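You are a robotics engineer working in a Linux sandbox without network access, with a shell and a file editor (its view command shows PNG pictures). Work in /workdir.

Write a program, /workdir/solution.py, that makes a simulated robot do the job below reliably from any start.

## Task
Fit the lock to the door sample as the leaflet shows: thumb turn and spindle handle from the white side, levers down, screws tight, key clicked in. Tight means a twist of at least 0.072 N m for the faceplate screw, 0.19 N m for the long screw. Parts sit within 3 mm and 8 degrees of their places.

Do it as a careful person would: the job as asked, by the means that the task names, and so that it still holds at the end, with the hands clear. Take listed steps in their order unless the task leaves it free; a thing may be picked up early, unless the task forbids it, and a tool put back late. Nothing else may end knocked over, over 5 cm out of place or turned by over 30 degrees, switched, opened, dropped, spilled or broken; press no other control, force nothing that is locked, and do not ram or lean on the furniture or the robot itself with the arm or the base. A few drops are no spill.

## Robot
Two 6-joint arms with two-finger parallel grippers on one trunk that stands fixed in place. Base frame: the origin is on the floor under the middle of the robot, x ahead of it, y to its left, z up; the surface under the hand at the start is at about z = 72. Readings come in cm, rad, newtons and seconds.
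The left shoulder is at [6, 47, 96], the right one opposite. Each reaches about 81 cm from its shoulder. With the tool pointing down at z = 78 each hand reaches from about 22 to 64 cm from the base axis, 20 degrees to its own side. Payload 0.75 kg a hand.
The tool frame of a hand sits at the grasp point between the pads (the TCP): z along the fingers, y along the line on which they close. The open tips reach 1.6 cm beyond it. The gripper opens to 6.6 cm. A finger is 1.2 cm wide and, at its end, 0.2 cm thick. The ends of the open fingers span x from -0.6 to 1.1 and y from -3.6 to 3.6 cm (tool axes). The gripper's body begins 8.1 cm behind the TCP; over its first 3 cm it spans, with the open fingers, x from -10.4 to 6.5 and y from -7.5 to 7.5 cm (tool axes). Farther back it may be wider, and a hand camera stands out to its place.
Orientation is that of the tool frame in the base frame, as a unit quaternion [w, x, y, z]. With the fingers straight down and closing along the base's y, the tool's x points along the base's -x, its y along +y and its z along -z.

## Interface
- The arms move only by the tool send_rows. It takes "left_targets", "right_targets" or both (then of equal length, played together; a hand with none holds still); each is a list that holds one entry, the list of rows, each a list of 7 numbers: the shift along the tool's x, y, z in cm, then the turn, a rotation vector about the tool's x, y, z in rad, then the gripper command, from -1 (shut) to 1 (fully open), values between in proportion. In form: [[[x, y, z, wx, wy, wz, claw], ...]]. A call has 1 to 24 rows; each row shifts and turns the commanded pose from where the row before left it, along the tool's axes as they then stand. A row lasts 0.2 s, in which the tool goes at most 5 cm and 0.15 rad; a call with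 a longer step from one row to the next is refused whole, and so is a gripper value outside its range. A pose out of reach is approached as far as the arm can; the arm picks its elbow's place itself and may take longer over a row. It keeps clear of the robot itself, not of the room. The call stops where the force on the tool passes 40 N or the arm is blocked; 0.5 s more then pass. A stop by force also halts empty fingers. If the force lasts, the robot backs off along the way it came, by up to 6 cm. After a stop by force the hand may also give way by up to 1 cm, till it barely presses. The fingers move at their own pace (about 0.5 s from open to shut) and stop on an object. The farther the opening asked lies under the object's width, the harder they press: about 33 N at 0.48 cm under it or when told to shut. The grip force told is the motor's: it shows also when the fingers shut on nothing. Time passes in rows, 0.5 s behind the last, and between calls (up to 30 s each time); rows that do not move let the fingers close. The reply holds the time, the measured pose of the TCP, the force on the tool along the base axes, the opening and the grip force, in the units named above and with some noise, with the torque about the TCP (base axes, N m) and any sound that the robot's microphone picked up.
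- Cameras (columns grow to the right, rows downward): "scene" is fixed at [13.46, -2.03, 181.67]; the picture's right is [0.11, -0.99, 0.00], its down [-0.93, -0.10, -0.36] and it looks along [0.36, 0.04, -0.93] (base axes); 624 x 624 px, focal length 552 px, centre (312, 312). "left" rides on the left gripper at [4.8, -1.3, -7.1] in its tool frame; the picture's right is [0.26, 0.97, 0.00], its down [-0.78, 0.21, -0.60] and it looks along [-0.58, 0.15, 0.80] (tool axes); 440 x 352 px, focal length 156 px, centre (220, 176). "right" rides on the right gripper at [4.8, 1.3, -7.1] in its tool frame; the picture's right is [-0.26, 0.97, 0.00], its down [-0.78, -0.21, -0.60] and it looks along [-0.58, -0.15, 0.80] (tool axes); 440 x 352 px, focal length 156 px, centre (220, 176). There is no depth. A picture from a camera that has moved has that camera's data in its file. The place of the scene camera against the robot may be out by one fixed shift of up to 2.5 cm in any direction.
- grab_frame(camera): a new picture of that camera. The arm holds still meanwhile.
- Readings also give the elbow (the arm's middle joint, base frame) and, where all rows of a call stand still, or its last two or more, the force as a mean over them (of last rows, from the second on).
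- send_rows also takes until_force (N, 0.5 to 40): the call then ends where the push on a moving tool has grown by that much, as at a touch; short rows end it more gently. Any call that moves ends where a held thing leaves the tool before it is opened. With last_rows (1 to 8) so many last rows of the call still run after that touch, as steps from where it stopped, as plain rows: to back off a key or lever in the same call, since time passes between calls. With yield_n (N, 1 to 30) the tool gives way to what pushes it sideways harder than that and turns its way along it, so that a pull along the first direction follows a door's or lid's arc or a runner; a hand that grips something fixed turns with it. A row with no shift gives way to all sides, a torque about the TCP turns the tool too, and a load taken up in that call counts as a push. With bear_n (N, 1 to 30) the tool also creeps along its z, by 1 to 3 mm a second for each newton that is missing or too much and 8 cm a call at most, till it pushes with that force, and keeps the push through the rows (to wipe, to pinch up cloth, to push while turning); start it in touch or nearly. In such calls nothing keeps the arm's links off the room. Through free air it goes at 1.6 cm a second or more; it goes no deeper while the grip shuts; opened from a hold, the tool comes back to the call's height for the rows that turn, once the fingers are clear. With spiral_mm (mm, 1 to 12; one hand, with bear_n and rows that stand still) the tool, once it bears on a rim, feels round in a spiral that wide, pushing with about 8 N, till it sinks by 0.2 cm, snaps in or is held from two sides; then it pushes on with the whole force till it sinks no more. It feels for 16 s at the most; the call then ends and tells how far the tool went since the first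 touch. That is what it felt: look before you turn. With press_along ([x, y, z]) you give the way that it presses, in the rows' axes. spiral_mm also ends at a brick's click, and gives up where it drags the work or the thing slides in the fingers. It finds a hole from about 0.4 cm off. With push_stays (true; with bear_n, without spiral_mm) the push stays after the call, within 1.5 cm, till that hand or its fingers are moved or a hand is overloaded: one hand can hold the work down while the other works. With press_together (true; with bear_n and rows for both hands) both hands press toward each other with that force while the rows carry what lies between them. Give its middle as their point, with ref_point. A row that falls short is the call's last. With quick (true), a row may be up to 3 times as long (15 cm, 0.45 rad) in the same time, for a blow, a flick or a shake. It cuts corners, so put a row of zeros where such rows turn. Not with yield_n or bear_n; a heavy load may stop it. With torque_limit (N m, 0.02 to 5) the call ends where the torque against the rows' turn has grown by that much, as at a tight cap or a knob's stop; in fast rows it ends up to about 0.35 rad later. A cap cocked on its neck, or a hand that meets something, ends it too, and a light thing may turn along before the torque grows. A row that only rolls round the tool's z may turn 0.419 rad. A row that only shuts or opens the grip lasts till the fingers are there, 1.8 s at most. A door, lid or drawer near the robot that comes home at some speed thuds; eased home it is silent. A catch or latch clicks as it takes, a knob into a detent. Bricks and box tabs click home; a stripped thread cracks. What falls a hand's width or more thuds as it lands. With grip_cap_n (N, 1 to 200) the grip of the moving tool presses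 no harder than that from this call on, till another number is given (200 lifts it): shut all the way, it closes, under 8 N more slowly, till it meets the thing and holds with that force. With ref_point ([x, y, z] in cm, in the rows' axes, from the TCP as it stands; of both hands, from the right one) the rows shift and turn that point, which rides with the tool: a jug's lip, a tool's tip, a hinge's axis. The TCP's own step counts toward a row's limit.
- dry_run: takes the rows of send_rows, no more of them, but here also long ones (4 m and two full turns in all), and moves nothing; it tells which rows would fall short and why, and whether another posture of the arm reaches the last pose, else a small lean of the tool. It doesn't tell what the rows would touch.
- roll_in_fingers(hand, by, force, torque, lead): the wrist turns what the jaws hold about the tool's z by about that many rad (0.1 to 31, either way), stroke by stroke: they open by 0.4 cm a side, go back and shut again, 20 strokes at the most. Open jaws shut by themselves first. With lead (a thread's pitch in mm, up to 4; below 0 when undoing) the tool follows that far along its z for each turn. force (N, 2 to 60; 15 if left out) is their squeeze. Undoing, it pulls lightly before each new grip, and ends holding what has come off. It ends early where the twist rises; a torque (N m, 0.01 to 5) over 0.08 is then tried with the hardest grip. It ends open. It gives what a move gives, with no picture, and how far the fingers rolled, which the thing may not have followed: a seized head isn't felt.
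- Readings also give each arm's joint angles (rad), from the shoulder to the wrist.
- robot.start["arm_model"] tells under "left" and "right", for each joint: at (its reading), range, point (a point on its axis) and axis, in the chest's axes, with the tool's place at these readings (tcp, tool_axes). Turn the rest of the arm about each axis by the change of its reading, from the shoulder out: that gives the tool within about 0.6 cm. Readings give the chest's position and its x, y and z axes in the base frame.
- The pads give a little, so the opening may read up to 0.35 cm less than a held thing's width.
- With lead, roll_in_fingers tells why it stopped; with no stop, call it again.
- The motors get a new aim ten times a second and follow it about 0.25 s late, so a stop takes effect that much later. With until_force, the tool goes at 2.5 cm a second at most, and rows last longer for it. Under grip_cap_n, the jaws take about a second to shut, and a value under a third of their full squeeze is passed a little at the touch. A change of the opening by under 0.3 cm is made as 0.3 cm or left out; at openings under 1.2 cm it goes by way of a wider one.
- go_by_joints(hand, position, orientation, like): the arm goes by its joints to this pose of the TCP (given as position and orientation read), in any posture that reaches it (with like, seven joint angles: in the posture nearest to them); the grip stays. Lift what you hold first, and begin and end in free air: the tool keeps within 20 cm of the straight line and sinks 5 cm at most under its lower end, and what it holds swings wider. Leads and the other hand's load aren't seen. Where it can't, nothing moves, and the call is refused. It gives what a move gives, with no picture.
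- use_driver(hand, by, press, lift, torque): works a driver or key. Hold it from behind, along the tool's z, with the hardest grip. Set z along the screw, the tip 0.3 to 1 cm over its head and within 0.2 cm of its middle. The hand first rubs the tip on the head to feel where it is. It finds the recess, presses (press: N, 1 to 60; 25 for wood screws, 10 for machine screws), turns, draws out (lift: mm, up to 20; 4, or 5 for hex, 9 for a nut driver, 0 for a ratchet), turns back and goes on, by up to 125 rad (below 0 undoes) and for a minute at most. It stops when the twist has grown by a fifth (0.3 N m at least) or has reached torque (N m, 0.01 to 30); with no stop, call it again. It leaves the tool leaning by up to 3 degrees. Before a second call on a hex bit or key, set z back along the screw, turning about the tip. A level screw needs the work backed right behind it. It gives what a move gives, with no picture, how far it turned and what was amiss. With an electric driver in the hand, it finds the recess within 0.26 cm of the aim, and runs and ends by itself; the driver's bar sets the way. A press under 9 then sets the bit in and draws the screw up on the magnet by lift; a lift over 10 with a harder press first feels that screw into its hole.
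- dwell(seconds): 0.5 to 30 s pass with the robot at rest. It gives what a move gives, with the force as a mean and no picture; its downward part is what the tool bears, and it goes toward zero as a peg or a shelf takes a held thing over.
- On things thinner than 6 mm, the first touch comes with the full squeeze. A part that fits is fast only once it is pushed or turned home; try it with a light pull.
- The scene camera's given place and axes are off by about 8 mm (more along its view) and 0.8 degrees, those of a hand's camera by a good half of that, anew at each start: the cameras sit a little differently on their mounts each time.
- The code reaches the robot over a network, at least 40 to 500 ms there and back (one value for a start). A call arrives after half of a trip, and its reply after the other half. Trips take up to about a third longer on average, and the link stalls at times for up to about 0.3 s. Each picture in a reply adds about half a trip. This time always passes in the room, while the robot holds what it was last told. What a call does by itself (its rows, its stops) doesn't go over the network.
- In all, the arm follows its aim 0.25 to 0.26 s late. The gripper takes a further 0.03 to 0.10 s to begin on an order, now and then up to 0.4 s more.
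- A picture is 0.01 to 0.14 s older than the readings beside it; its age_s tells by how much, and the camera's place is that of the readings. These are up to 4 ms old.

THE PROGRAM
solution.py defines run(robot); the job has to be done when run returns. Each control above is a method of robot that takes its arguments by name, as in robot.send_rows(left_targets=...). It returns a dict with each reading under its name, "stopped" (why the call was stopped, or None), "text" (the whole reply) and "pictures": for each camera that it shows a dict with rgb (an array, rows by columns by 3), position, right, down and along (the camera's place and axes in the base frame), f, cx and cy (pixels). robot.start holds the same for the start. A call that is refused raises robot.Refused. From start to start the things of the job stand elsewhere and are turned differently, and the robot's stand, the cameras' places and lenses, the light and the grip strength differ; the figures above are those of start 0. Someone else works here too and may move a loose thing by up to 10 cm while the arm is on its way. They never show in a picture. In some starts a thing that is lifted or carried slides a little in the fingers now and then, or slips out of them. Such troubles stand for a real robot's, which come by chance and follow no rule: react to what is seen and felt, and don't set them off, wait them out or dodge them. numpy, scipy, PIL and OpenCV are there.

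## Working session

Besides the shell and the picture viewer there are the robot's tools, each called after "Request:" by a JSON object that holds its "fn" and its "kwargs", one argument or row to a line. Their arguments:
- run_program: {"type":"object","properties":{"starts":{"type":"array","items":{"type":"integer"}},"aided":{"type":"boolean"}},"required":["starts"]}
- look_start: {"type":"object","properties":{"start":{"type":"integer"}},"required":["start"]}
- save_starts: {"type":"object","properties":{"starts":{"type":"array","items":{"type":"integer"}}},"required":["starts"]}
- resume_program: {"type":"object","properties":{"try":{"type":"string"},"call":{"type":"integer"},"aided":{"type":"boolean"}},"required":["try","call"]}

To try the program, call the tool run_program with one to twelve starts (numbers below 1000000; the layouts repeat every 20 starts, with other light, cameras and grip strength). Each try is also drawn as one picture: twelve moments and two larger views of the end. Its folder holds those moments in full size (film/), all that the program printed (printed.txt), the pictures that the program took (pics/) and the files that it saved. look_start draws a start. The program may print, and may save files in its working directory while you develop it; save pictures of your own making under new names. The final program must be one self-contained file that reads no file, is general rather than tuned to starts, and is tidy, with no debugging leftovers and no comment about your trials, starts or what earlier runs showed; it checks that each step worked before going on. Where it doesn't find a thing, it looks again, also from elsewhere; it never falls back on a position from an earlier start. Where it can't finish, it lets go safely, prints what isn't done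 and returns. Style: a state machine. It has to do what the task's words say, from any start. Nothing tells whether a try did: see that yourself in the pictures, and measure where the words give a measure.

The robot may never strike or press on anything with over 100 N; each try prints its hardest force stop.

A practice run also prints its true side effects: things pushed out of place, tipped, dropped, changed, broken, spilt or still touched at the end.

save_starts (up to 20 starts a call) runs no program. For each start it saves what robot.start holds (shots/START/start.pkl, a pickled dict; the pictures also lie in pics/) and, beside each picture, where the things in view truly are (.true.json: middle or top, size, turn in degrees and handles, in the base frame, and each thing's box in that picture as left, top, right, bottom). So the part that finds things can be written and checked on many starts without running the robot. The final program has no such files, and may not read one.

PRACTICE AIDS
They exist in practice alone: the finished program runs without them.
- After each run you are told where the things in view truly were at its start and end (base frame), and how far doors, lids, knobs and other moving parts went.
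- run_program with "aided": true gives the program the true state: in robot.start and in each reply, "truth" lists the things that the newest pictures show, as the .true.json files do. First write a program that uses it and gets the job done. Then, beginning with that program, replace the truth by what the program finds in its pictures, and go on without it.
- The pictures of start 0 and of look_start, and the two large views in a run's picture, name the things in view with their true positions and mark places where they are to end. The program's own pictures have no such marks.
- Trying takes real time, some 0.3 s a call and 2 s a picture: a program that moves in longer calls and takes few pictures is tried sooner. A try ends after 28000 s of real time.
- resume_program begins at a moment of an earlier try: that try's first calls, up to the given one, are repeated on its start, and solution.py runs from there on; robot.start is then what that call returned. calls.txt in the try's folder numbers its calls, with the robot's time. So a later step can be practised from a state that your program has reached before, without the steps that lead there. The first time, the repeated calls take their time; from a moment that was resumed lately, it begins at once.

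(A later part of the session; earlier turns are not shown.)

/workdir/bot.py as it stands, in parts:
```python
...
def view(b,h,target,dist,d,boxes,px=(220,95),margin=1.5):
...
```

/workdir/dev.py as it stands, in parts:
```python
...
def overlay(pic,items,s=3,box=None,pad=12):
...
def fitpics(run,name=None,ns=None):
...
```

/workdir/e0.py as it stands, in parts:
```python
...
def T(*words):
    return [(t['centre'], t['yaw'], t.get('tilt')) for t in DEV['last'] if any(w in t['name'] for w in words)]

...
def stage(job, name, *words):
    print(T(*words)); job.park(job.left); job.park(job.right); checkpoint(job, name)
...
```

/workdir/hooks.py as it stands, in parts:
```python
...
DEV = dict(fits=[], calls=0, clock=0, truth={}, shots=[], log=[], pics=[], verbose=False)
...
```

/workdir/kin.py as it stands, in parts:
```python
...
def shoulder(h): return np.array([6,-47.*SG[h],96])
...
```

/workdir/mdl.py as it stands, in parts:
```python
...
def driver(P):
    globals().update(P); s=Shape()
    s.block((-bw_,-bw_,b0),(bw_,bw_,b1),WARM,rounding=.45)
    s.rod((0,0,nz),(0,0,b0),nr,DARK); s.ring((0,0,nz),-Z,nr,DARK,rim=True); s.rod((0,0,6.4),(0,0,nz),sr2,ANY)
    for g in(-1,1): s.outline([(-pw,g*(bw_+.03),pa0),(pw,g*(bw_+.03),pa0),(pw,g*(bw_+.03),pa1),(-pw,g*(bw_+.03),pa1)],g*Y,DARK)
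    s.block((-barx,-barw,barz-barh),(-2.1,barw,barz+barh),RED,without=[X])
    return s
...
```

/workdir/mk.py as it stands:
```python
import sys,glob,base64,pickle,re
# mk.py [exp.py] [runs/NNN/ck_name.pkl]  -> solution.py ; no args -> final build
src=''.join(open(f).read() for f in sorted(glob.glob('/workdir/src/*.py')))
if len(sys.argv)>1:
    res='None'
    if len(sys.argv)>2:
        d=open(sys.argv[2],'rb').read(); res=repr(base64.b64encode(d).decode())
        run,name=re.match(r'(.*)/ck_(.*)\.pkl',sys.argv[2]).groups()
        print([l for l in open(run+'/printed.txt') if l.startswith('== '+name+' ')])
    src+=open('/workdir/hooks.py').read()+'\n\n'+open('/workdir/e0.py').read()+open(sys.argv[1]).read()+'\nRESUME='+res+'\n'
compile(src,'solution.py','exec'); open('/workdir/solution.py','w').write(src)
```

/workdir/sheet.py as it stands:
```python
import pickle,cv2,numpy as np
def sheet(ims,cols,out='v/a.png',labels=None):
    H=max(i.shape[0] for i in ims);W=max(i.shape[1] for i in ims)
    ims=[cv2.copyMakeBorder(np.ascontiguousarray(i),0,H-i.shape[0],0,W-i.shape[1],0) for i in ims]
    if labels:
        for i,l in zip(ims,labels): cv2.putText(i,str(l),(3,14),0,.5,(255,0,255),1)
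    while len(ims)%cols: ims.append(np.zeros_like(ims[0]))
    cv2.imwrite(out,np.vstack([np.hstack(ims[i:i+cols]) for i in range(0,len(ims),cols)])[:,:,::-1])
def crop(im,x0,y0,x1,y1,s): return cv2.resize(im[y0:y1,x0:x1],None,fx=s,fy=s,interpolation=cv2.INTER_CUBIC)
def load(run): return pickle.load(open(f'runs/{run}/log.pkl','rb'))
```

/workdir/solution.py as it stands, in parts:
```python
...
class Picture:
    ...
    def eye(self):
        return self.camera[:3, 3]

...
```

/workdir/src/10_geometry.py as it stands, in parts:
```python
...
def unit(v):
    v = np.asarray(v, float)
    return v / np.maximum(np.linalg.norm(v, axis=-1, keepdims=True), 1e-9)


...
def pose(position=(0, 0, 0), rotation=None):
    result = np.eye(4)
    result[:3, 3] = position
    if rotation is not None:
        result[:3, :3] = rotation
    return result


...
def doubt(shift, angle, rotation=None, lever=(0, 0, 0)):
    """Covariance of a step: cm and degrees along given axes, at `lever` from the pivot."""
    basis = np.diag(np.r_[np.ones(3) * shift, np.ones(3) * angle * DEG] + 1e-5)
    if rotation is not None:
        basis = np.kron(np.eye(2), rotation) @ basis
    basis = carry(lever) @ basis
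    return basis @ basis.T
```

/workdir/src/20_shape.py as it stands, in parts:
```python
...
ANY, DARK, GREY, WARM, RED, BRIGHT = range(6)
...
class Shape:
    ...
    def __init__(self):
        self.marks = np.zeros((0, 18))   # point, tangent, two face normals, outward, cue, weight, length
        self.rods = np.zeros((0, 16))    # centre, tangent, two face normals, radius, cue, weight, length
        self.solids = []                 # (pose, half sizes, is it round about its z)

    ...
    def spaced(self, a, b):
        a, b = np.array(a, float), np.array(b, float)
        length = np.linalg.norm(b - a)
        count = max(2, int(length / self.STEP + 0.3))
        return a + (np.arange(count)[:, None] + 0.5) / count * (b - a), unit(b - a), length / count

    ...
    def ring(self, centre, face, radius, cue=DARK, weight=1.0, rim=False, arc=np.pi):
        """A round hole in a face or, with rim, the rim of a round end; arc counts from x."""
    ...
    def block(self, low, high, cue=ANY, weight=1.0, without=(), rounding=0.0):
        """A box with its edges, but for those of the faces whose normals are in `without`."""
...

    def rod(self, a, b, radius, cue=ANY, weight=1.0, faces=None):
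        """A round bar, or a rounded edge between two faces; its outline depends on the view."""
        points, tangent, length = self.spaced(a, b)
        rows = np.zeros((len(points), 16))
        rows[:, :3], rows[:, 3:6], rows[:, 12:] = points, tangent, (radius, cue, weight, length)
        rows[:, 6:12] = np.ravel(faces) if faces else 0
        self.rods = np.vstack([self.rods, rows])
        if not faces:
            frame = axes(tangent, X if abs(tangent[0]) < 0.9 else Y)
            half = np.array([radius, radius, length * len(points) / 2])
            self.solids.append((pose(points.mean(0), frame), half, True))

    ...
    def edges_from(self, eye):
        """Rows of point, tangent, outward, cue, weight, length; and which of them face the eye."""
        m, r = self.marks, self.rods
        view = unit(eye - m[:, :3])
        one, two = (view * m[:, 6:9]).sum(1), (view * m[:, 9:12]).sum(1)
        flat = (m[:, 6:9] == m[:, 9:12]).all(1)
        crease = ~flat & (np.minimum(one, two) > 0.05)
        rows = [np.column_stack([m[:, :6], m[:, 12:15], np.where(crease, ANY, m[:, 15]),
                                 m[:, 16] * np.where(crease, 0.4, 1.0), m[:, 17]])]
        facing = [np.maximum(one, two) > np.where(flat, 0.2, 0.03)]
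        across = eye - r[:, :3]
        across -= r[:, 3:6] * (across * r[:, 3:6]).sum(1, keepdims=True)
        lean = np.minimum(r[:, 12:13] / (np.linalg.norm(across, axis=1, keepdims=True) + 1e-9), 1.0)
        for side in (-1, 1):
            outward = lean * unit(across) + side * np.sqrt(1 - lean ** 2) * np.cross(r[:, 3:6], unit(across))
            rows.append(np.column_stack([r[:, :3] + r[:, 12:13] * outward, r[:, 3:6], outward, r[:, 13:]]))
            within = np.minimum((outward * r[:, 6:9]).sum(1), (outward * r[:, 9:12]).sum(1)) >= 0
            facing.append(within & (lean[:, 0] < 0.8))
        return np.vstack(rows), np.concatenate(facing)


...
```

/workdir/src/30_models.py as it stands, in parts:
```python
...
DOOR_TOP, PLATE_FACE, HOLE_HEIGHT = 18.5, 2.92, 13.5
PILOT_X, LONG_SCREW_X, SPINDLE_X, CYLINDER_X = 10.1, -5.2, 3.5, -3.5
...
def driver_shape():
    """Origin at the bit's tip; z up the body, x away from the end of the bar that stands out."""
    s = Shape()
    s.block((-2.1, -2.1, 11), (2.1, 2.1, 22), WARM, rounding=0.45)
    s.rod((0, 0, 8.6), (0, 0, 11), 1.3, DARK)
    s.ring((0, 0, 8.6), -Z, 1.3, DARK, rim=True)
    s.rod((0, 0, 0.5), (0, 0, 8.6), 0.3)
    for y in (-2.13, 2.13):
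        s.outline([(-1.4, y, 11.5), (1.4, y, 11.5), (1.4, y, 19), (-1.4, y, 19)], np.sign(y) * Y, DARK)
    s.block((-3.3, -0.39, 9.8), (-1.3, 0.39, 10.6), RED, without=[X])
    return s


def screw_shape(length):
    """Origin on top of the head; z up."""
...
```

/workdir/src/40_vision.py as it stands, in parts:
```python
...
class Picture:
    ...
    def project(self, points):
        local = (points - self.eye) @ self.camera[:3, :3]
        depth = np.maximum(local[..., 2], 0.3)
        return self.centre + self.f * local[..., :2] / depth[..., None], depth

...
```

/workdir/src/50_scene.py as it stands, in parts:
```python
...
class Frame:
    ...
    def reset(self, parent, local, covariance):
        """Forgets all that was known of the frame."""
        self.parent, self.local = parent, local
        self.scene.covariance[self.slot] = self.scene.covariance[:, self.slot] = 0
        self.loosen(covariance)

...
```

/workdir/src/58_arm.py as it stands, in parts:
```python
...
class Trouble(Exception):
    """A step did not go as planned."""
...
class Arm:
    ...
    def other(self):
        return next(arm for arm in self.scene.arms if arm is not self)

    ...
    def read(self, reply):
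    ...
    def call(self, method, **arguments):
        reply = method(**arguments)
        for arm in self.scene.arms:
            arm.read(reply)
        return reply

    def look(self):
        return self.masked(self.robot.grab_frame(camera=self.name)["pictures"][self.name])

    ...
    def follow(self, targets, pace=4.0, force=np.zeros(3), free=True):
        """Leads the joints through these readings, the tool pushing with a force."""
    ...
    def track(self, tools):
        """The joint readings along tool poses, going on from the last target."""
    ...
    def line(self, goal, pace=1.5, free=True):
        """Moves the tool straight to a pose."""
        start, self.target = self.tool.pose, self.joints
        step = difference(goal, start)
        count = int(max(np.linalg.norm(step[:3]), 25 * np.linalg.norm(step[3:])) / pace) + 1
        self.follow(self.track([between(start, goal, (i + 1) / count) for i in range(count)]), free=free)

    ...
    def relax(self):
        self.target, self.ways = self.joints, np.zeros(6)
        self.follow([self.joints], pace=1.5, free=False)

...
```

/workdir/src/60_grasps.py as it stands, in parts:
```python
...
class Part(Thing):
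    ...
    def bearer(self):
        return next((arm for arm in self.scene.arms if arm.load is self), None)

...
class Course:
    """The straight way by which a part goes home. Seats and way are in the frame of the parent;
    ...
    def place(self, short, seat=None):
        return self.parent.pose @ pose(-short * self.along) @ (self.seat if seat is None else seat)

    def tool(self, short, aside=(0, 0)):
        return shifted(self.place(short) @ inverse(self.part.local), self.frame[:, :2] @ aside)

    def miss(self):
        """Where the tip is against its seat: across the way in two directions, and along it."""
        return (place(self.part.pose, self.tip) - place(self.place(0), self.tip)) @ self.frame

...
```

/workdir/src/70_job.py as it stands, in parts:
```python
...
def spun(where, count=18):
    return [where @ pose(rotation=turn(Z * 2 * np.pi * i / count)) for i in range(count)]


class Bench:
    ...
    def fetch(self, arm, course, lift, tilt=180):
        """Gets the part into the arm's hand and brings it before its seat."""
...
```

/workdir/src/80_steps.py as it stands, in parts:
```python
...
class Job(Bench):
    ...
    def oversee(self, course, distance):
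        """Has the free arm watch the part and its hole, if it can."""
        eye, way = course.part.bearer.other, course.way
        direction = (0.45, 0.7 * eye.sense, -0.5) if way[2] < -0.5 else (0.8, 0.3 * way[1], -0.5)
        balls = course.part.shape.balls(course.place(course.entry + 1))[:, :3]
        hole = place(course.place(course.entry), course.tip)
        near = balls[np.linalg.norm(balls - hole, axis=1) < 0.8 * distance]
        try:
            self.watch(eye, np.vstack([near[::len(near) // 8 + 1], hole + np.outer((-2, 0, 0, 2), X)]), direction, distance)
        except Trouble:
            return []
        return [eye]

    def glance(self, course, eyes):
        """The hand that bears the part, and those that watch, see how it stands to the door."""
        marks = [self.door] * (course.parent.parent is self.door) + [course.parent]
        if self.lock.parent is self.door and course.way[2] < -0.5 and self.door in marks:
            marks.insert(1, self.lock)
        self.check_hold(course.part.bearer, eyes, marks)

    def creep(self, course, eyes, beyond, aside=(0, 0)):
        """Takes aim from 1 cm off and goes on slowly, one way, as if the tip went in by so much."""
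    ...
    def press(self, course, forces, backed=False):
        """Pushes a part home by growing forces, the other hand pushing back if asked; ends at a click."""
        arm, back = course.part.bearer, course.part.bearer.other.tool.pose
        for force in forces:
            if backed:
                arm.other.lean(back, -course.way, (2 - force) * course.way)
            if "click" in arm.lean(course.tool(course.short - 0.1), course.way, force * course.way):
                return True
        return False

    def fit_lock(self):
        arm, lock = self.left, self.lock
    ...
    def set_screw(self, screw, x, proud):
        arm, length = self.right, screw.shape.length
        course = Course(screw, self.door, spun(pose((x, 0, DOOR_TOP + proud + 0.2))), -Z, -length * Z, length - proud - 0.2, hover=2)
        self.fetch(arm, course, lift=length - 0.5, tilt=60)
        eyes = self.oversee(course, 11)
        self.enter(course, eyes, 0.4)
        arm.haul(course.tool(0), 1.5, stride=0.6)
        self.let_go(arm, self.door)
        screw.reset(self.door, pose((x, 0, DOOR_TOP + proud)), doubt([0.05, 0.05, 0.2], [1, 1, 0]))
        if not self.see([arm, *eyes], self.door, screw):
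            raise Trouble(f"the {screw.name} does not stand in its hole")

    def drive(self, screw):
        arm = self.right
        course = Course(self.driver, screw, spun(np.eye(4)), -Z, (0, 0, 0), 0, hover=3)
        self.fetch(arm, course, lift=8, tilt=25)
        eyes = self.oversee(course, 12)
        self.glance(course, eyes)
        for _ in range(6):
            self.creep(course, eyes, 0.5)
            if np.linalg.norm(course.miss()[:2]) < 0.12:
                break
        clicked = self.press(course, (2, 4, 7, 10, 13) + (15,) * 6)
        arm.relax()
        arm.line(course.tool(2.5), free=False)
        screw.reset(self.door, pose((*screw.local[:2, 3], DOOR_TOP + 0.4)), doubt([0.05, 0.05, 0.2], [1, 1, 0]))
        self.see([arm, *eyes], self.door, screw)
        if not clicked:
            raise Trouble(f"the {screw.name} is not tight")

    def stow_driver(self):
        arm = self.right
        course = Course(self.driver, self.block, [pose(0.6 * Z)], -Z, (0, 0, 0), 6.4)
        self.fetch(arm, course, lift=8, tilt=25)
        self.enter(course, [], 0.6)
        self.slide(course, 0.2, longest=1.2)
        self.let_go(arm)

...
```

View /workdir/v/a.png

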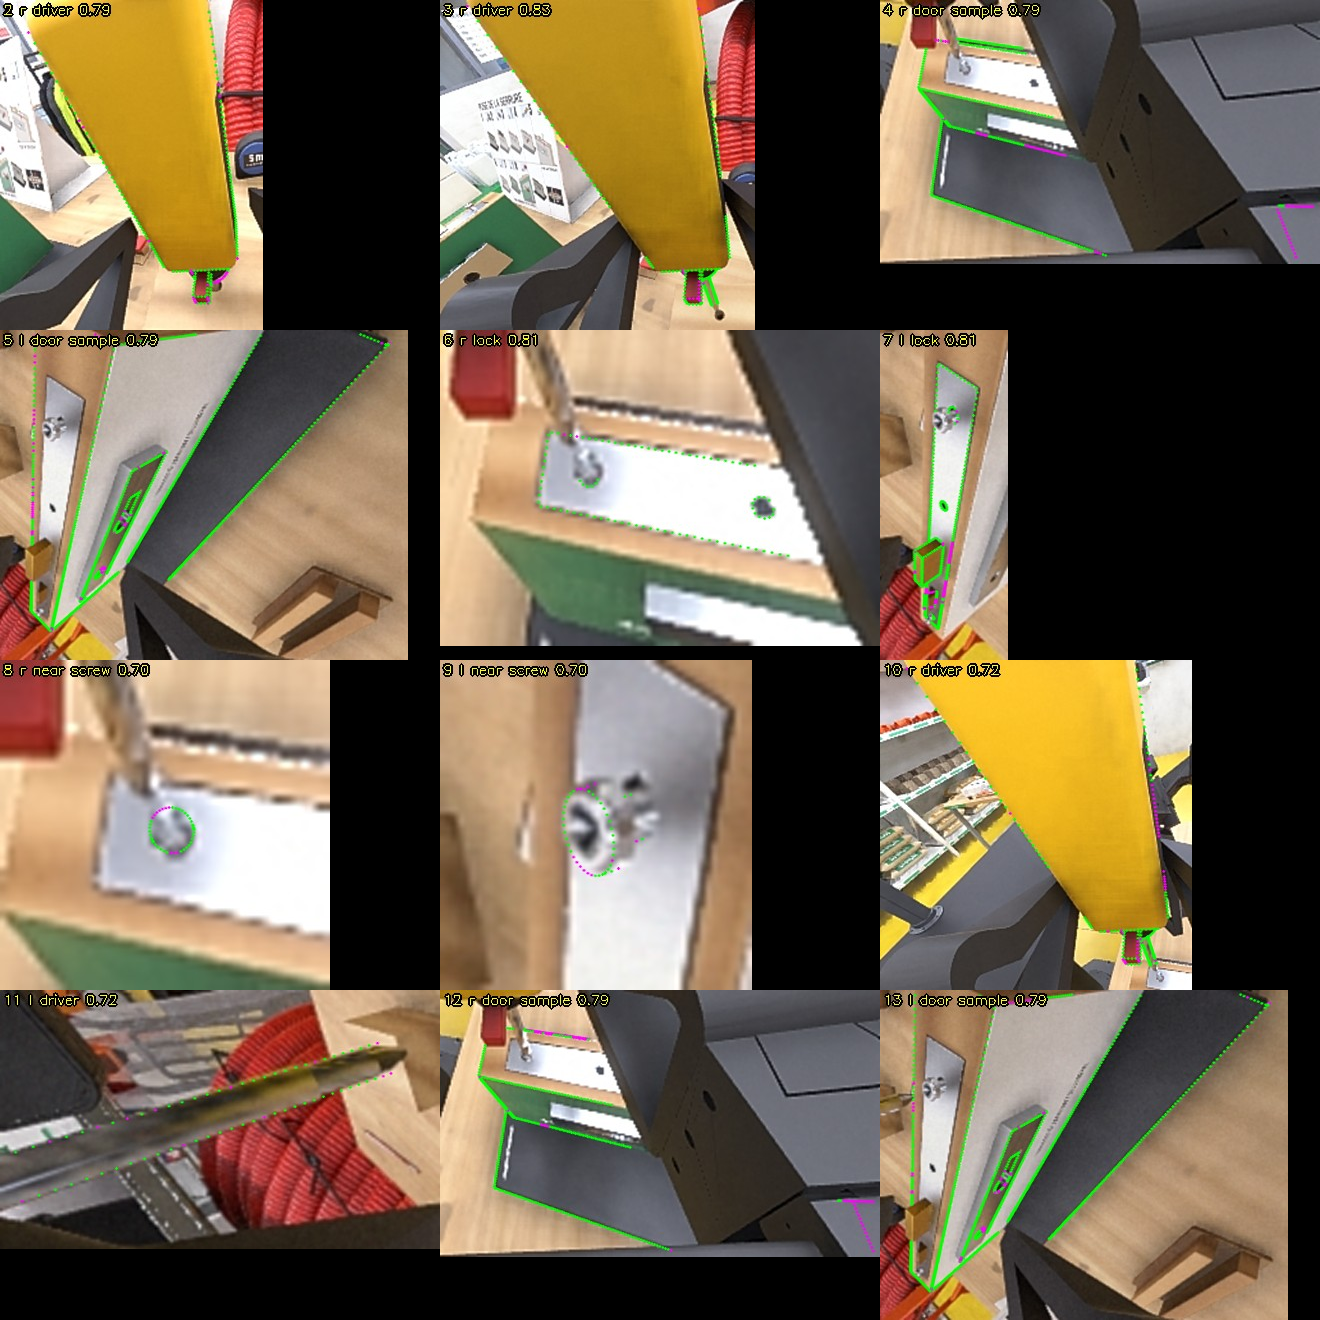

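```bash
cd /workdir && cat > t_d.py <<'EOF'
from dev import *
P=fitpics(55)
print([(d['n'],d['arm'][0],d['name'][:4],round(d['support'],2)) for d in P])
ims=[]
D=[d for d in P if d['name']=='driver' and d['n']>=10]
for d in D:
    s=[e for e in P if e['name']=='near screw' and e['n']==d['n']-2][0]
    pic=d['pic']; tip=pic.project(d['pose'][:3,3])[0].astype(int); r=28
    box=(tip[0]-r,tip[1]-r,tip[0]+r,tip[1]+r)
    ims.append(overlay(pic,[(driver_shape(),d['pose']),(screw_shape(2.4),s['pose'])],7,box))
    print(d['n'],d['arm'],d['pose'][:3,3],s['pose'][:3,3],d['pose'][:3,2])
sheet(ims,3)
EOF
python3 t_d.py
```

```text
[(0, 'r', 'driv', np.float64(0.74)), (1, 'r', 'driv', np.float64(0.74)), (2, 'r', 'driv', np.float64(0.79)), (3, 'r', 'driv', np.float64(0.83)), (4, 'r', 'door', np.float64(0.79)), (5, 'l', 'door', np.float64(0.79)), (6, 'r', 'lock', np.float64(0.81)), (7, 'l', 'lock', np.float64(0.81)), (8, 'r', 'near', np.float64(0.7)), (9, 'l', 'near', np.float64(0.7)), (10, 'r', 'driv', np.float64(0.72)), (11, 'l', 'driv', np.float64(0.72)), (12, 'r', 'door', np.float64(0.79)), (13, 'l', 'door', np.float64(0.79)), (14, 'r', 'lock', np.float64(0.8)), (15, 'l', 'lock', np.float64(0.8)), (16, 'r', 'near', np.float64(0.58)), (17, 'l', 'near', np.float64(0.58)), (18, 'r', 'driv', np.float64(0.68)), (19, 'l', 'driv', np.float64(0.68)), (20, 'r', 'door', np.float64(0.8)), (21, 'l', 'door', np.float64(0.8)), (22, 'r', 'lock', np.float64(0.8)), (23, 'l', 'lock', np.float64(0.8)), (24, 'r', 'near', np.float64(0.61)), (25, 'l', 'near', np.float64(0.61)), (26, 'r', 'driv', np.float64(0.68)), (27, 'l', 'driv', np.float64(0.68)), (28, 'r', 'door', np.float64(0.81)), (29, 'l', 'door', np.float64(0.81)), (30, 'r', 'near', np.float64(0.65)), (31, 'l', 'near', np.float64(0.65))]
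10 right [42.76  -4.896 94.593] [42.957 -4.848 91.329] [ 0.002 -0.001  1.   ]
11 left [42.76  -4.899 94.593] [42.963 -4.833 91.336] [ 0.001 -0.001  1.   ]
18 right [42.951 -4.832 92.114] [42.956 -4.837 91.344] [0.001 0.003 1.   ]
19 left [42.948 -4.817 92.056] [42.967 -4.83  91.342] [0.002 0.004 1.   ]
26 right [43.01  -4.744 92.11 ] [42.966 -4.834 91.352] [0.006 0.004 1.   ]
27 left [43.015 -4.734 92.109] [42.966 -4.832 91.348] [0.007 0.004 1.   ]
```

View /workdir/v/a.png

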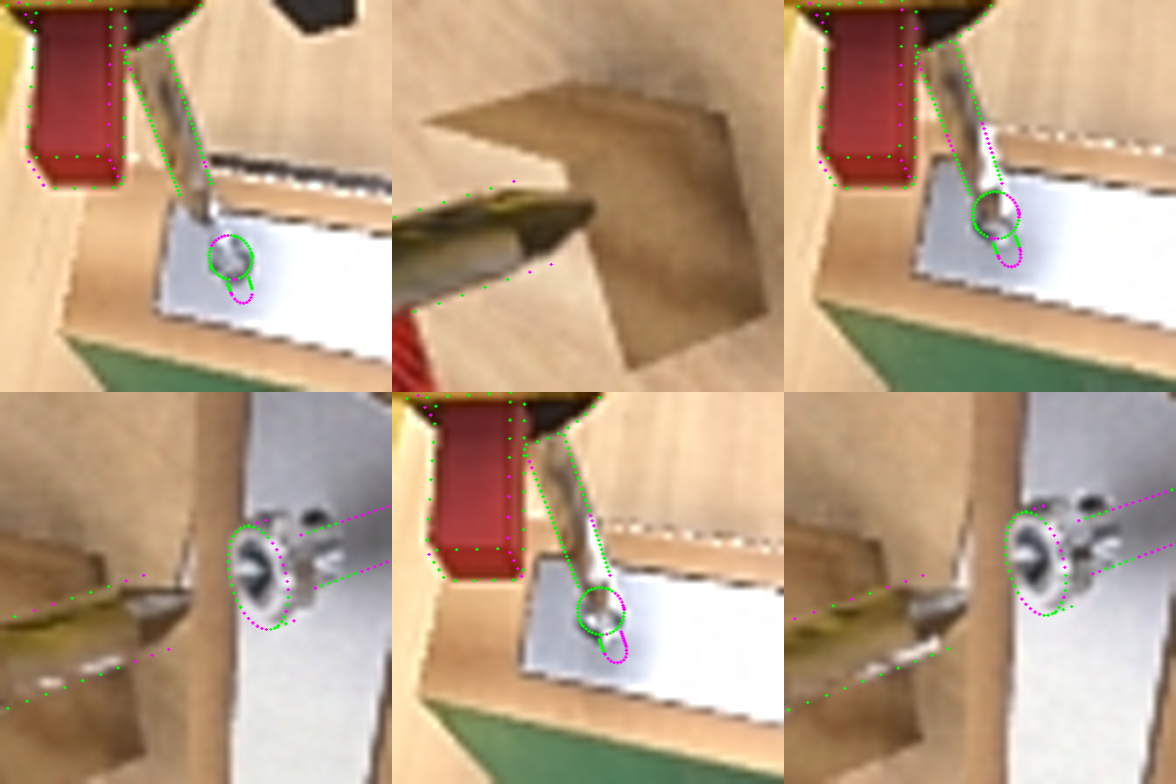

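```bash
cd /workdir && grep -l use_driver runs/*/calls.txt; grep -l "spiral" runs/*/calls.txt; sed -n 160,175p runs/032_start*/calls.txt | cut -c1-200; ls runs/032_start*/ runs/032_start*/fits
```

```text
160 268.4 s grab_frame
161 269.7 s send_rows
162 269.8 s grab_frame
163 271.2 s send_rows
164 271.3 s grab_frame
165 272.3 s send_rows
166 272.4 s grab_frame
167 273.6 s send_rows
168 273.7 s grab_frame
169 274.8 s send_rows
170 274.8 s grab_frame
171 276.4 s send_rows
172 276.5 s grab_frame
173 277.5 s send_rows
174 277.6 s grab_frame
175 278.6 s send_rows
runs/032_start0/:
calls.txt
ck_driveron.pkl
ck_driverover.pkl
film
film.png
fits
fits.pkl
log.pkl
pics
printed.txt
solution.py
z159.png
z161.png
z163.png
z165.png
z167.png
z169.png
z171.png
z173.png
z175.png
z177.png
z179.png

runs/032_start0/fits:
000.jpg
001.jpg
002.jpg
003.jpg
004.jpg
005.jpg
006.jpg
007.jpg
008.jpg
009.jpg
010.jpg
011.jpg
012.jpg
```

```bash
cd /workdir && cat > e3.py <<'EOF'
def tip(job):
    job.left.look(); d=[t['pivot']+[t['now']] for t in DEV['last'] if 'shaft' in t['name']]
    return d, T('faceplate')[:1]
def develop(job):
    DEV["fitlog"] = False; arm=job.right; screw=job.screws[0]
    course = Course(job.driver, screw, spun(np.eye(4)), -Z, (0, 0, 0), 0, hover=3)
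    job.fetch(arm, course, lift=8, tilt=25)
    eyes = job.oversee(course, 12)
    job.glance(course, eyes); arm.line(course.tool(1.2)); job.glance(course, eyes); arm.line(course.tool(.7))
    print(course.miss(), tip(job))
    r=arm.call(job.robot.use_driver, hand='right', by=40, press=15)
    print(r['text'][-600:]); print(course.miss(), tip(job))
EOF
python3 mk.py e3.py runs/054_start13/ck_screws.pkl
```

```text
['== screws  call 145  t=285.2  cpu 18\n']
```

Request:
{"fn": "resume_program", "kwargs": {
  "try": "054_start13",
  "call": 145,
  "aided": true
}}

```text
start 13: the program ran to its end; ended at 338 s after 23 calls; force stops 0; side effects: wj lock tools power is still touched; picture: runs/056_start13/film.png
truly, at the start (base frame, cm): mortise lock middle [55.0, 16.9, 77.5], turned -77.0 degrees; lock cylinder middle [58.9, 38.3, 74.5], turned 167.0 degrees; spindle handle middle [39.2, 31.4, 72.9], turned -8.0 degrees; socket handle middle [52.8, -22.2, 72.9], turned -16.0 degrees; door key middle [70.2, -19.8, 74.4], turned -86.0 degrees; faceplate screw middle [48.0, -34.1, 76.8], turned -104.0 degrees; faceplate screw middle [47.0, -38.0, 76.8], turned -104.0 degrees; long screw middle [46.1, -41.9, 75.4], turned -104.0 degrees; door sample middle [57.0, -5.0, 81.2], turned -90.0 degrees; screw stand middle [47.0, -38.0, 74.2], turned -104.0 degrees; electric cross screwdriver middle [64.8, -35.8, 87.9], turned -71.0 degrees; lock holder middle [55.0, 16.9, 74.0], turned -77.0 degrees
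truly, at the end (base frame, cm): mortise lock middle [53.0, -4.7, 87.7], turned -89.0 degrees; lock cylinder middle [58.9, 38.3, 74.5], turned 167.0 degrees; spindle handle middle [39.2, 31.4, 72.9], turned -8.0 degrees; door key middle [70.2, -19.8, 74.4], turned -86.0 degrees; faceplate screw middle [42.9, -4.8, 90.2], turned -109.0 degrees; long screw middle [46.1, -41.9, 75.4], turned -104.0 degrees; electric cross screwdriver middle [43.1, -4.9, 107.0], turned 10.0 degrees; way bar (green end pushed in: it drives in; red: o middle [43.2, -5.5, 102.0], slid to 0.5 (shut -0.5, open 0.5); electric cross screwdriver shaft middle [43.1, -5.2, 96.6], turned to -0.0 degrees (shut 0.0, open 360.0); door sample middle [53.0, -4.6, 81.2], turned -89.0 degrees; lock holder middle [55.0, 16.9, 74.0], turned -76.0 degrees; key rest middle [70.2, -20.0, 73.0], turned -86.0 degrees; screw stand middle [47.0, -38.0, 74.2], turned -104.0 degrees
truly, parts that move: way bar (green end pushed in: it drives in; red: o slides from -5 (shut) to 5 (open) mm: 5 at the start, 5 to 5 on the way, 5 at the end; electric cross screwdriver shaft turns from 0 (shut) to 360 (open) degrees: -0 at the start, -0 to -0 on the way, -0 at the end
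 took r driver w4.28 27/10u q[0.  0.7 1.8 2.6 0.9 0.3]
[-0.02  0.16 -0.5 ] ([[43.1, -5.3, 91.7, -0.0]], [([42.9, -4.8, 90.2], -109.0, 0)])
Traceback (most recent call last):
  File "solution.py", line 1923, in run
  File "solution.py", line 2030, in develop
  File "solution.py", line 988, in call
  File "solution.py", line 1836, in g
Refused: null is not a number from 0 to 20
cpu 18
```

```bash
cd /workdir && python3 - <<'EOF'
def sub(f,a,b,n=1):
    s=open(f).read(); assert s.count(a)>=1,(f,a); open(f,'w').write(s.replace(a,b) if n==0 else s.replace(a,b,n))
f='src/20_shape.py'
sub(f,"self.rods = np.zeros((0, 16))    # centre, tangent, two face normals, radius, cue, weight, length","self.rods = np.zeros((0, 17))    # centre, tangent, two face normals, radius, taper, cue, weight, length")
sub(f,'''    def rod(self, a, b, radius, cue=ANY, weight=1.0, faces=None):
        """A round bar, or a rounded edge between two faces; its outline depends on the view."""
        points, tangent, length = self.spaced(a, b)
        rows = np.zeros((len(points), 16))
        rows[:, :3], rows[:, 3:6], rows[:, 12:] = points, tangent, (radius, cue, weight, length)
''','''    def rod(self, a, b, radius, cue=ANY, weight=1.0, faces=None, taper=0.0):
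        """A round bar or cone, or a rounded edge between two faces; its outline depends on the view."""
        points, tangent, length = self.spaced(a, b)
        rows = np.zeros((len(points), 17))
        rows[:, :3], rows[:, 3:6], rows[:, 13:] = points, tangent, (taper, cue, weight, length)
        rows[:, 12] = radius + taper * (points - a) @ tangent
''')
sub(f,"rows.append(np.column_stack([r[:, :3] + r[:, 12:13] * outward, r[:, 3:6], outward, r[:, 13:]]))",
"rows.append(np.column_stack([r[:, :3] + r[:, 12:13] * outward, r[:, 3:6] + r[:, 13:14] * outward, outward, r[:, 14:]]))")
f='src/30_models.py'
sub(f,"""    s.block((-2.1, -2.1, 11), (2.1, 2.1, 22), WARM, rounding=0.45)""","""    s.block((-2.1, -2.1, 11), (2.1, 2.1, 22), WARM, 0.25, rounding=0.45)""")
sub(f,"""    s.rod((0, 0, 0.5), (0, 0, 8.6), 0.3)
""","""    s.rod((0, 0, 0.8), (0, 0, 8.6), 0.3)
    s.rod((0, 0, 0), (0, 0, 0.8), 0.08, ANY, 3, taper=0.275)
    s.ring((0, 0, 0), -Z, 0.08, ANY, 3, rim=True)
""")
sub(f,"(-1.4, y, 19)], np.sign(y) * Y, DARK)","(-1.4, y, 19)], np.sign(y) * Y, DARK, 0.25)")
sub(f,"(-1.3, 0.39, 10.6), RED, without=[X])","(-1.3, 0.39, 10.6), RED, 0.5, without=[X])")
f='src/80_steps.py'
sub(f,'''        """Has the free arm watch the part and its hole, if it can."""
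        eye, way = course.part.bearer.other, course.way
        direction = (0.45, 0.7 * eye.sense, -0.5) if way[2] < -0.5 else (0.8, 0.3 * way[1], -0.5)
        balls = course.part.shape.balls(course.place(course.entry + 1))[:, :3]
        hole = place(course.place(course.entry), course.tip)
''','''        """Has the free arm watch the part and its hole, if it can, across the view of the hand that bears it."""
        eye, way = course.part.bearer.other, course.way
        balls = course.part.shape.balls(course.place(course.entry + 1))[:, :3]
        hole = place(course.place(course.entry), course.tip)
        across = unit(np.cross(way, hole - eye.other.camera.pose[:3, 3]))
        across *= np.sign(across @ (hole - eye.shoulder[:3, 3]))
        direction = across + 0.5 * way if way[2] < -0.5 else (0.8, 0.3 * way[1], -0.5)
''')
sub('e3.py',"by=40, press=15)","by=40, press=15, lift=4)")
sub('e3.py',"    print(course.miss(), tip(job))\n","    print(course.miss(), tip(job), job.left.camera.pose[:3,3], job.driver.pose[:3,2:].T)\n")
EOF
python3 t_d.py | tail -6; python3 mk.py e3.py runs/054_start13/ck_screws.pkl
```

```text
10 right [42.76  -4.896 94.593] [42.957 -4.848 91.329] [ 0.002 -0.001  1.   ]
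11 left [42.76  -4.899 94.593] [42.963 -4.833 91.336] [ 0.001 -0.001  1.   ]
18 right [42.951 -4.832 92.114] [42.956 -4.837 91.344] [0.001 0.003 1.   ]
19 left [42.948 -4.817 92.056] [42.967 -4.83  91.342] [0.002 0.004 1.   ]
26 right [43.01  -4.744 92.11 ] [42.966 -4.834 91.352] [0.006 0.004 1.   ]
27 left [43.015 -4.734 92.109] [42.966 -4.832 91.348] [0.007 0.004 1.   ]
['== screws  call 145  t=285.2  cpu 18\n']
```

Request:
{"fn": "resume_program", "kwargs": {
  "try": "054_start13",
  "call": 145,
  "aided": true
}}

```text
start 13: the program ran to its end; ended at 363 s after 25 calls; force stops 1, the hardest at 40 N; side effects: wj lock tools power is still touched; picture: runs/057_start13/film.png
truly, at the start (base frame, cm): mortise lock middle [55.0, 16.9, 77.5], turned -77.0 degrees; lock cylinder middle [58.9, 38.3, 74.5], turned 167.0 degrees; spindle handle middle [39.2, 31.4, 72.9], turned -8.0 degrees; socket handle middle [52.8, -22.2, 72.9], turned -16.0 degrees; door key middle [70.2, -19.8, 74.4], turned -86.0 degrees; faceplate screw middle [48.0, -34.1, 76.8], turned -104.0 degrees; faceplate screw middle [47.0, -38.0, 76.8], turned -104.0 degrees; long screw middle [46.1, -41.9, 75.4], turned -104.0 degrees; door sample middle [57.0, -5.0, 81.2], turned -90.0 degrees; screw stand middle [47.0, -38.0, 74.2], turned -104.0 degrees; electric cross screwdriver middle [64.8, -35.8, 87.9], turned -71.0 degrees; lock holder middle [55.0, 16.9, 74.0], turned -77.0 degrees
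truly, at the end (base frame, cm): mortise lock middle [52.9, -4.5, 87.7], turned -90.0 degrees; lock cylinder middle [58.9, 38.3, 74.5], turned 167.0 degrees; spindle handle middle [39.2, 31.4, 72.9], turned -8.0 degrees; door key middle [70.2, -19.8, 74.4], turned -86.0 degrees; faceplate screw middle [42.8, -4.4, 90.1], turned -51.0 degrees; faceplate screw middle [63.0, -4.4, 90.2], turned -114.0 degrees; long screw middle [46.1, -41.9, 75.4], turned -104.0 degrees; way bar (green end pushed in: it drives in; red: o middle [45.5, -2.2, 100.8], slid to 0.5 (shut -0.5, open 0.5); electric cross screwdriver middle [46.5, -0.4, 105.4], turned 27.0 degrees; electric cross screwdriver shaft middle [44.0, -3.2, 95.7], turned to -350.9 degrees (shut 0.0, open 360.0); door sample middle [52.9, -4.4, 81.2], turned -90.0 degrees; lock holder middle [55.0, 16.9, 74.0], turned -76.0 degrees; screw stand middle [47.0, -38.0, 74.2], turned -104.0 degrees; key rest middle [70.2, -20.0, 73.0], turned -86.0 degrees
truly, parts that move: way bar (green end pushed in: it drives in; red: o slides from -5 (shut) to 5 (open) mm: 5 at the start, 5 to 5 on the way, 5 at the end; electric cross screwdriver shaft turns from 0 (shut) to 360 (open) degrees: -0 at the start, -350.9 to -0 on the way, -350.9 at the end
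 took r driver w4.30 27/10u q[0.  0.7 1.8 2.6 0.9 0.3]
[ 0.12  0.06 -0.45] ([[43.1, -4.9, 91.3, -0.0]], [([42.9, -4.8, 90.2], -109.0, 0)]) [ 32.79 -10.03  98.93] [[ 0.01  0.01  1.  ]
 [43.01 -4.88 91.5 ]]
  [169] heard: click | stopped: the force on the tool passed its limit at 40 N (the readings are from after the stop); the commanded pose is now the measured one | turned: 0.0 | stopped: the bit has left its recess
on: [0.664, -0.382, -0.555, -0.322]
right_contact_force: [-6.8, -3.0, -0.9]
right_ft_torque: [0.07, 0.03, -0.06]
right_grip_width: 4.42
right_grip_force: 27.9
right_joint angles: [0.51, 0.974, 0.0, 0.817, 1.66, 1.597, 1.504]
right_elbow: [30.59, -33.3, 107.98]
chest position: [-0.01, -0.01, 96.01]
chest axes: [[1.0, 0.0, 0.0], [0.0, 1.0, 0.0], [0.0, 0.0, 1.0]]
heard: click
stops so far: 1, the hardest at 40 N
stopped: the force on the tool passed its limit at 40 N (the readings are from after the stop); the commanded pose is now the measured one
turned: 0.0
stopped: the bit has left its recess
[-0.8 -5.8  0.6] ([[42.8, -4.4, 91.1, -350.9]], [([42.8, -4.4, 90.1], -51.0, 0)])
cpu 17
```

```bash
cd /workdir && sed -i 's/fitpics(55)/fitpics(int(sys.argv[1]))/; s/r=28/r=34/; s/,7,box/,6,box/' t_d.py && python3 t_d.py 57
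```

```text
[(0, 'r', 'driv', np.float64(0.61)), (1, 'r', 'driv', np.float64(0.68)), (2, 'r', 'driv', np.float64(0.59)), (3, 'r', 'driv', np.float64(0.74)), (4, 'r', 'door', np.float64(0.84)), (5, 'l', 'door', np.float64(0.84)), (6, 'r', 'lock', np.float64(0.79)), (7, 'l', 'lock', np.float64(0.79)), (8, 'r', 'near', np.float64(0.72)), (9, 'l', 'near', np.float64(0.72)), (10, 'r', 'driv', np.float64(0.69)), (11, 'l', 'driv', np.float64(0.69)), (12, 'r', 'door', np.float64(0.81)), (13, 'l', 'door', np.float64(0.81)), (14, 'r', 'lock', np.float64(0.77)), (15, 'l', 'lock', np.float64(0.77)), (16, 'r', 'near', np.float64(0.77)), (17, 'l', 'near', np.float64(0.77)), (18, 'r', 'driv', np.float64(0.67)), (19, 'l', 'driv', np.float64(0.67))]
10 right [43.052 -5.254 94.723] [42.925 -4.835 91.035] [-0.012  0.012  1.   ]
11 left [43.079 -5.347 94.669] [42.907 -4.818 91.037] [-0.01   0.007  1.   ]
18 right [43.042 -5.001 92.034] [42.886 -4.825 91.04 ] [-0.002  0.013  1.   ]
19 left [43.034 -5.04  92.002] [42.888 -4.808 91.048] [-0.002  0.011  1.   ]
```

View /workdir/v/a.png

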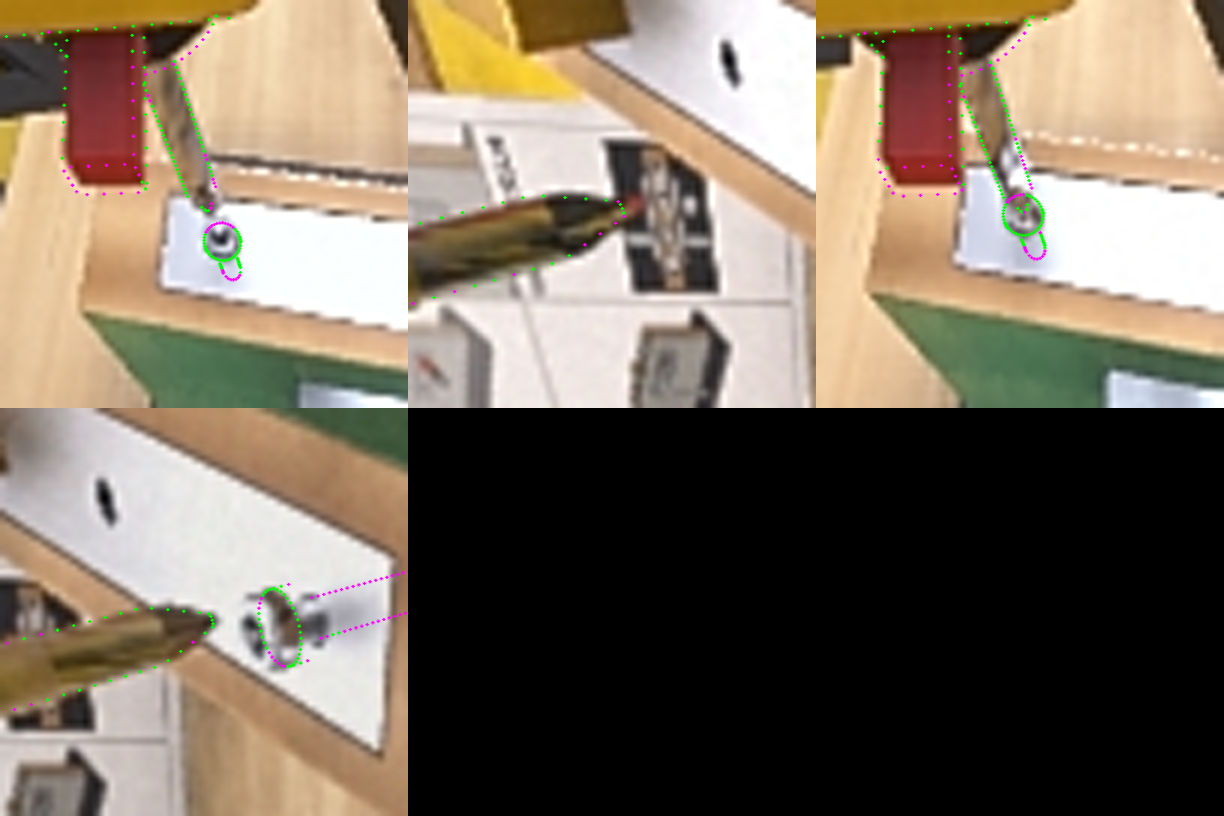

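```bash
cd /workdir && python3 - <<'EOF'
def sub(f,a,b,n=1):
    s=open(f).read(); assert s.count(a)>=1,(f,a); open(f,'w').write(s.replace(a,b) if n==0 else s.replace(a,b,n))
f='src/80_steps.py'
s=open(f).read(); i=s.index("    def drive(self, screw):"); j=s.index("    def stow_driver")
s=s[:i]+'''    def drive(self, screw):
        """Sets the bit on a screw and bears on it, which starts the motor, until the clutch clicks."""
        arm = self.right
        course = Course(self.driver, screw, spun(np.eye(4)), -Z, (0, 0, 0), 0, hover=3)
        self.fetch(arm, course, lift=8, tilt=25)
        eyes = self.oversee(course, 12)
        self.glance(course, eyes)
        for _ in range(10):
            self.creep(course, eyes, 0.25)
            for depth in (0.5, 0.75, 1.0, 1.25):
                if course.short < 0.4 - depth:
                    arm.follow(arm.track([course.tool(-depth)]), pace=0.06, free=False)
            if np.linalg.norm(course.miss()[:2]) < 0.13 and self.press(course, (2, 4, 7, 10, 13) + (16,) * 8):
                if course.short < -0.3 and not self.press(course, (16, 16)):
                    break
        else:
            raise Trouble(f"the {screw.name} is not tight")
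        arm.relax()
        arm.line(course.tool(2.5), free=False)
        screw.reset(self.door, pose((*screw.local[:2, 3], DOOR_TOP + 0.4)), doubt(0.03, [1, 1, 0]))

'''+s[j:]
open(f,'w').write(s)
sub(f,'''force * course.way):
                return True
''','''force * course.way):
                return True
            if np.linalg.norm(course.miss()[:2]) > 0.3 + 0.02 * force:
                break
''')
sub(f,"doubt([0.05, 0.05, 0.2], [1, 1, 0]))","doubt(0.03, [1, 1, 0]))")
EOF
cat > e1.py <<'EOF'
def tip(job):
    job.left.look(); d=[t['pivot']+[t['now']] for t in DEV['last'] if 'shaft' in t['name']]
    return d, [t[:2] for t in T('faceplate')]
def develop(job):
    DEV["fitlog"] = False
    for s,x in zip(job.screws,(-PILOT_X,PILOT_X)): s.reset(job.door, pose((x,0,DOOR_TOP+.9)), doubt(.03,[1,1,0]))
    DEV['each']=lambda arm: print('   ',*tip(job))
    for s in job.screws[:2]: job.drive(s); print(T('faceplate')); DEV['each']=None
    job.stow_driver(); stage(job, 'driven', 'electric')
EOF
python3 mk.py e1.py runs/054_start13/ck_screws.pkl
```

```text
['== screws  call 145  t=285.2  cpu 18\n']
```

Request:
{"fn": "resume_program", "kwargs": {
  "try": "054_start13",
  "call": 145,
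  "aided": true
}}

```text
start 13: the program ran to its end; ended at 415 s after 70 calls; force stops 1, the hardest at 40 N; side effects: wj lock tools power is still touched; picture: runs/058_start13/film.png
truly, at the start (base frame, cm): mortise lock middle [55.0, 16.9, 77.5], turned -77.0 degrees; lock cylinder middle [58.9, 38.3, 74.5], turned 167.0 degrees; spindle handle middle [39.2, 31.4, 72.9], turned -8.0 degrees; socket handle middle [52.8, -22.2, 72.9], turned -16.0 degrees; door key middle [70.2, -19.8, 74.4], turned -86.0 degrees; faceplate screw middle [48.0, -34.1, 76.8], turned -104.0 degrees; faceplate screw middle [47.0, -38.0, 76.8], turned -104.0 degrees; long screw middle [46.1, -41.9, 75.4], turned -104.0 degrees; door sample middle [57.0, -5.0, 81.2], turned -90.0 degrees; screw stand middle [47.0, -38.0, 74.2], turned -104.0 degrees; electric cross screwdriver middle [64.8, -35.8, 87.9], turned -71.0 degrees; lock holder middle [55.0, 16.9, 74.0], turned -77.0 degrees
truly, at the end (base frame, cm): mortise lock middle [53.0, -4.7, 87.7], turned -89.0 degrees; lock cylinder middle [58.9, 38.3, 74.5], turned 167.0 degrees; spindle handle middle [39.2, 31.4, 72.9], turned -8.0 degrees; door key middle [70.2, -19.8, 74.4], turned -86.0 degrees; faceplate screw middle [63.1, -4.5, 89.7], turned 83.0 degrees; long screw middle [46.1, -41.9, 75.4], turned -104.0 degrees; electric cross screwdriver middle [65.3, -8.1, 105.3], turned -37.0 degrees; way bar (green end pushed in: it drives in; red: o middle [64.8, -8.0, 100.3], slid to 0.5 (shut -0.5, open 0.5); electric cross screwdriver shaft middle [64.8, -7.1, 95.0], turned to -4662.7 degrees (shut 0.0, open 360.0); door sample middle [53.0, -4.6, 81.2], turned -89.0 degrees; key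 rest middle [70.2, -20.0, 73.0], turned -86.0 degrees; tool block middle [64.9, -35.8, 75.5], turned -71.0 degrees; lock holder middle [55.0, 16.9, 74.0], turned -76.0 degrees; cylinder rest middle [58.6, 37.2, 73.0], turned -126.0 degrees
truly, parts that move: way bar (green end pushed in: it drives in; red: o slides from -5 (shut) to 5 (open) mm: 5 at the start, 5 to 5 on the way, 5 at the end; electric cross screwdriver shaft turns from 0 (shut) to 360 (open) degrees: -0 at the start, -4662.7 to -0 on the way, -4662.7 at the end
 took r driver w4.34 28/10u q[0.  0.7 1.8 2.6 0.9 0.3]
 enter [ 0.04  0.05 -0.26] [-0.03 -0.03 -0.01] 109/9u
    [[42.9, -4.8, 91.2, -0.0]] [([42.9, -4.8, 90.2], -109.0), ([63.1, -4.4, 90.2], -129.0)]
    [[42.9, -4.8, 91.2, -45.0]] [([42.9, -4.8, 90.2], -154.0), ([63.1, -4.4, 90.2], -129.0)]
    [[42.9, -4.8, 91.1, -390.4]] [([42.9, -4.8, 90.1], -139.0), ([63.1, -4.4, 90.2], -129.0)]
    [[42.9, -4.8, 90.9, -1115.9]] [([42.9, -4.8, 89.9], -143.0), ([63.1, -4.4, 90.2], -129.0)]
    [[42.9, -4.8, 90.6, -2223.2]] [([42.9, -4.8, 89.7], -136.0), ([63.1, -4.4, 90.2], -129.0)]
  [181] heard: click
    [[42.9, -4.8, 90.6, -2326.2]] [([42.9, -4.8, 89.7], 129.0), ([63.1, -4.4, 90.2], -129.0)]
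 press -0.02@2(-1,-0) -0.03@4(-0,-0) -0.14@7(-0,0) -0.29@10(-1,0) -0.53@13(-0,0) -0.74@16(-1,-1)
    [[42.9, -4.8, 90.6, -2326.2]] [([42.9, -4.8, 89.7], 129.0), ([63.1, -4.4, 90.2], -129.0)]
    [[42.9, -4.8, 90.6, -2326.2]] [([42.9, -4.8, 89.7], 129.0), ([63.1, -4.4, 90.2], -129.0)]
 press -0.74@16(-1,-1) -0.74@16(-1,-1)
[([42.9, -4.8, 89.7], 128.0, 0), ([63.1, -4.4, 90.2], -129.0, 0)]
  fit26 c194 rl driver 0.69/160 [-0.03 -0.18 0.05 | -0.5 0.2 9.1] chi 1.9 SHIFT(0.51)
 enter [-0.08  0.01  0.09] [-0.02 -0.05  0.13] 60/8u
 enter [-0.02 -0.05  0.13] [ 0.05 -0.04  0.11] 59/8u
  [208] heard: click
 press -0.13@2(1,-0) -0.15@4(1,-0) -0.22@7(0,-0) -0.34@10(0,0) -0.55@13(-0,0) -0.75@16(0,1) -0.76@16(-0,1)
 press -0.76@16(0,1) -0.76@16(0,1)
[([42.9, -4.8, 89.7], 129.0, 0), ([63.1, -4.5, 89.7], 83.0, 0)]
  [214] stopped in row 6 (right hand): the force on the tool passed its limit at 40 N (the readings are from after the stop); the commanded pose is now the measured one
 TROUBLE c215 stopped in row 6 (right hand): the force on the tool passed its limit at 40 N (the readings are from after the stop); the commanded pose is now the measured one
Traceback (most recent call last):
  File "solution.py", line 1933, in run
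  File "solution.py", line 2038, in develop
  File "solution.py", line 1791, in stow_driver
  File "solution.py", line 1616, in fetch
  File "solution.py", line 1181, in travel
  File "solution.py", line 1995, in _f2
  File "solution.py", line 1943, in _logged_follow
  File "solution.py", line 1175, in follow
  File "solution.py", line 1146, in send
<run_path>.Trouble: stopped in row 6 (right hand): the force on the tool passed its limit at 40 N (the readings are from after the stop); the commande
cpu 31
```

```bash
cd /workdir && ls runs/058_start13/film runs/058_start13/pics | tail -30; tail -8 runs/058_start13/calls.txt
```

```text
201_left.json
201_left.png
203_right.json
203_right.png
204_left.json
204_left.png
209_left.json
209_left.png
211_left.json
211_left.png
213_left.json
213_left.png
216_left.json
216_left.png
218_left.json
218_left.png
220_left.json
220_left.png
222_left.json
222_left.png
224_left.json
224_left.png
232_right.json
232_right.png
233_left.json
233_left.png
235_right.json
235_right.png
236_left.json
236_left.png
208 402.4 s send_rows
209 403.2 s send_rows
210 404.1 s send_rows
211 405.9 s send_rows
212 407.7 s send_rows
213 412.6 s send_rows
214 414.6 s send_rows
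215 415.4 s go_by_joints
```

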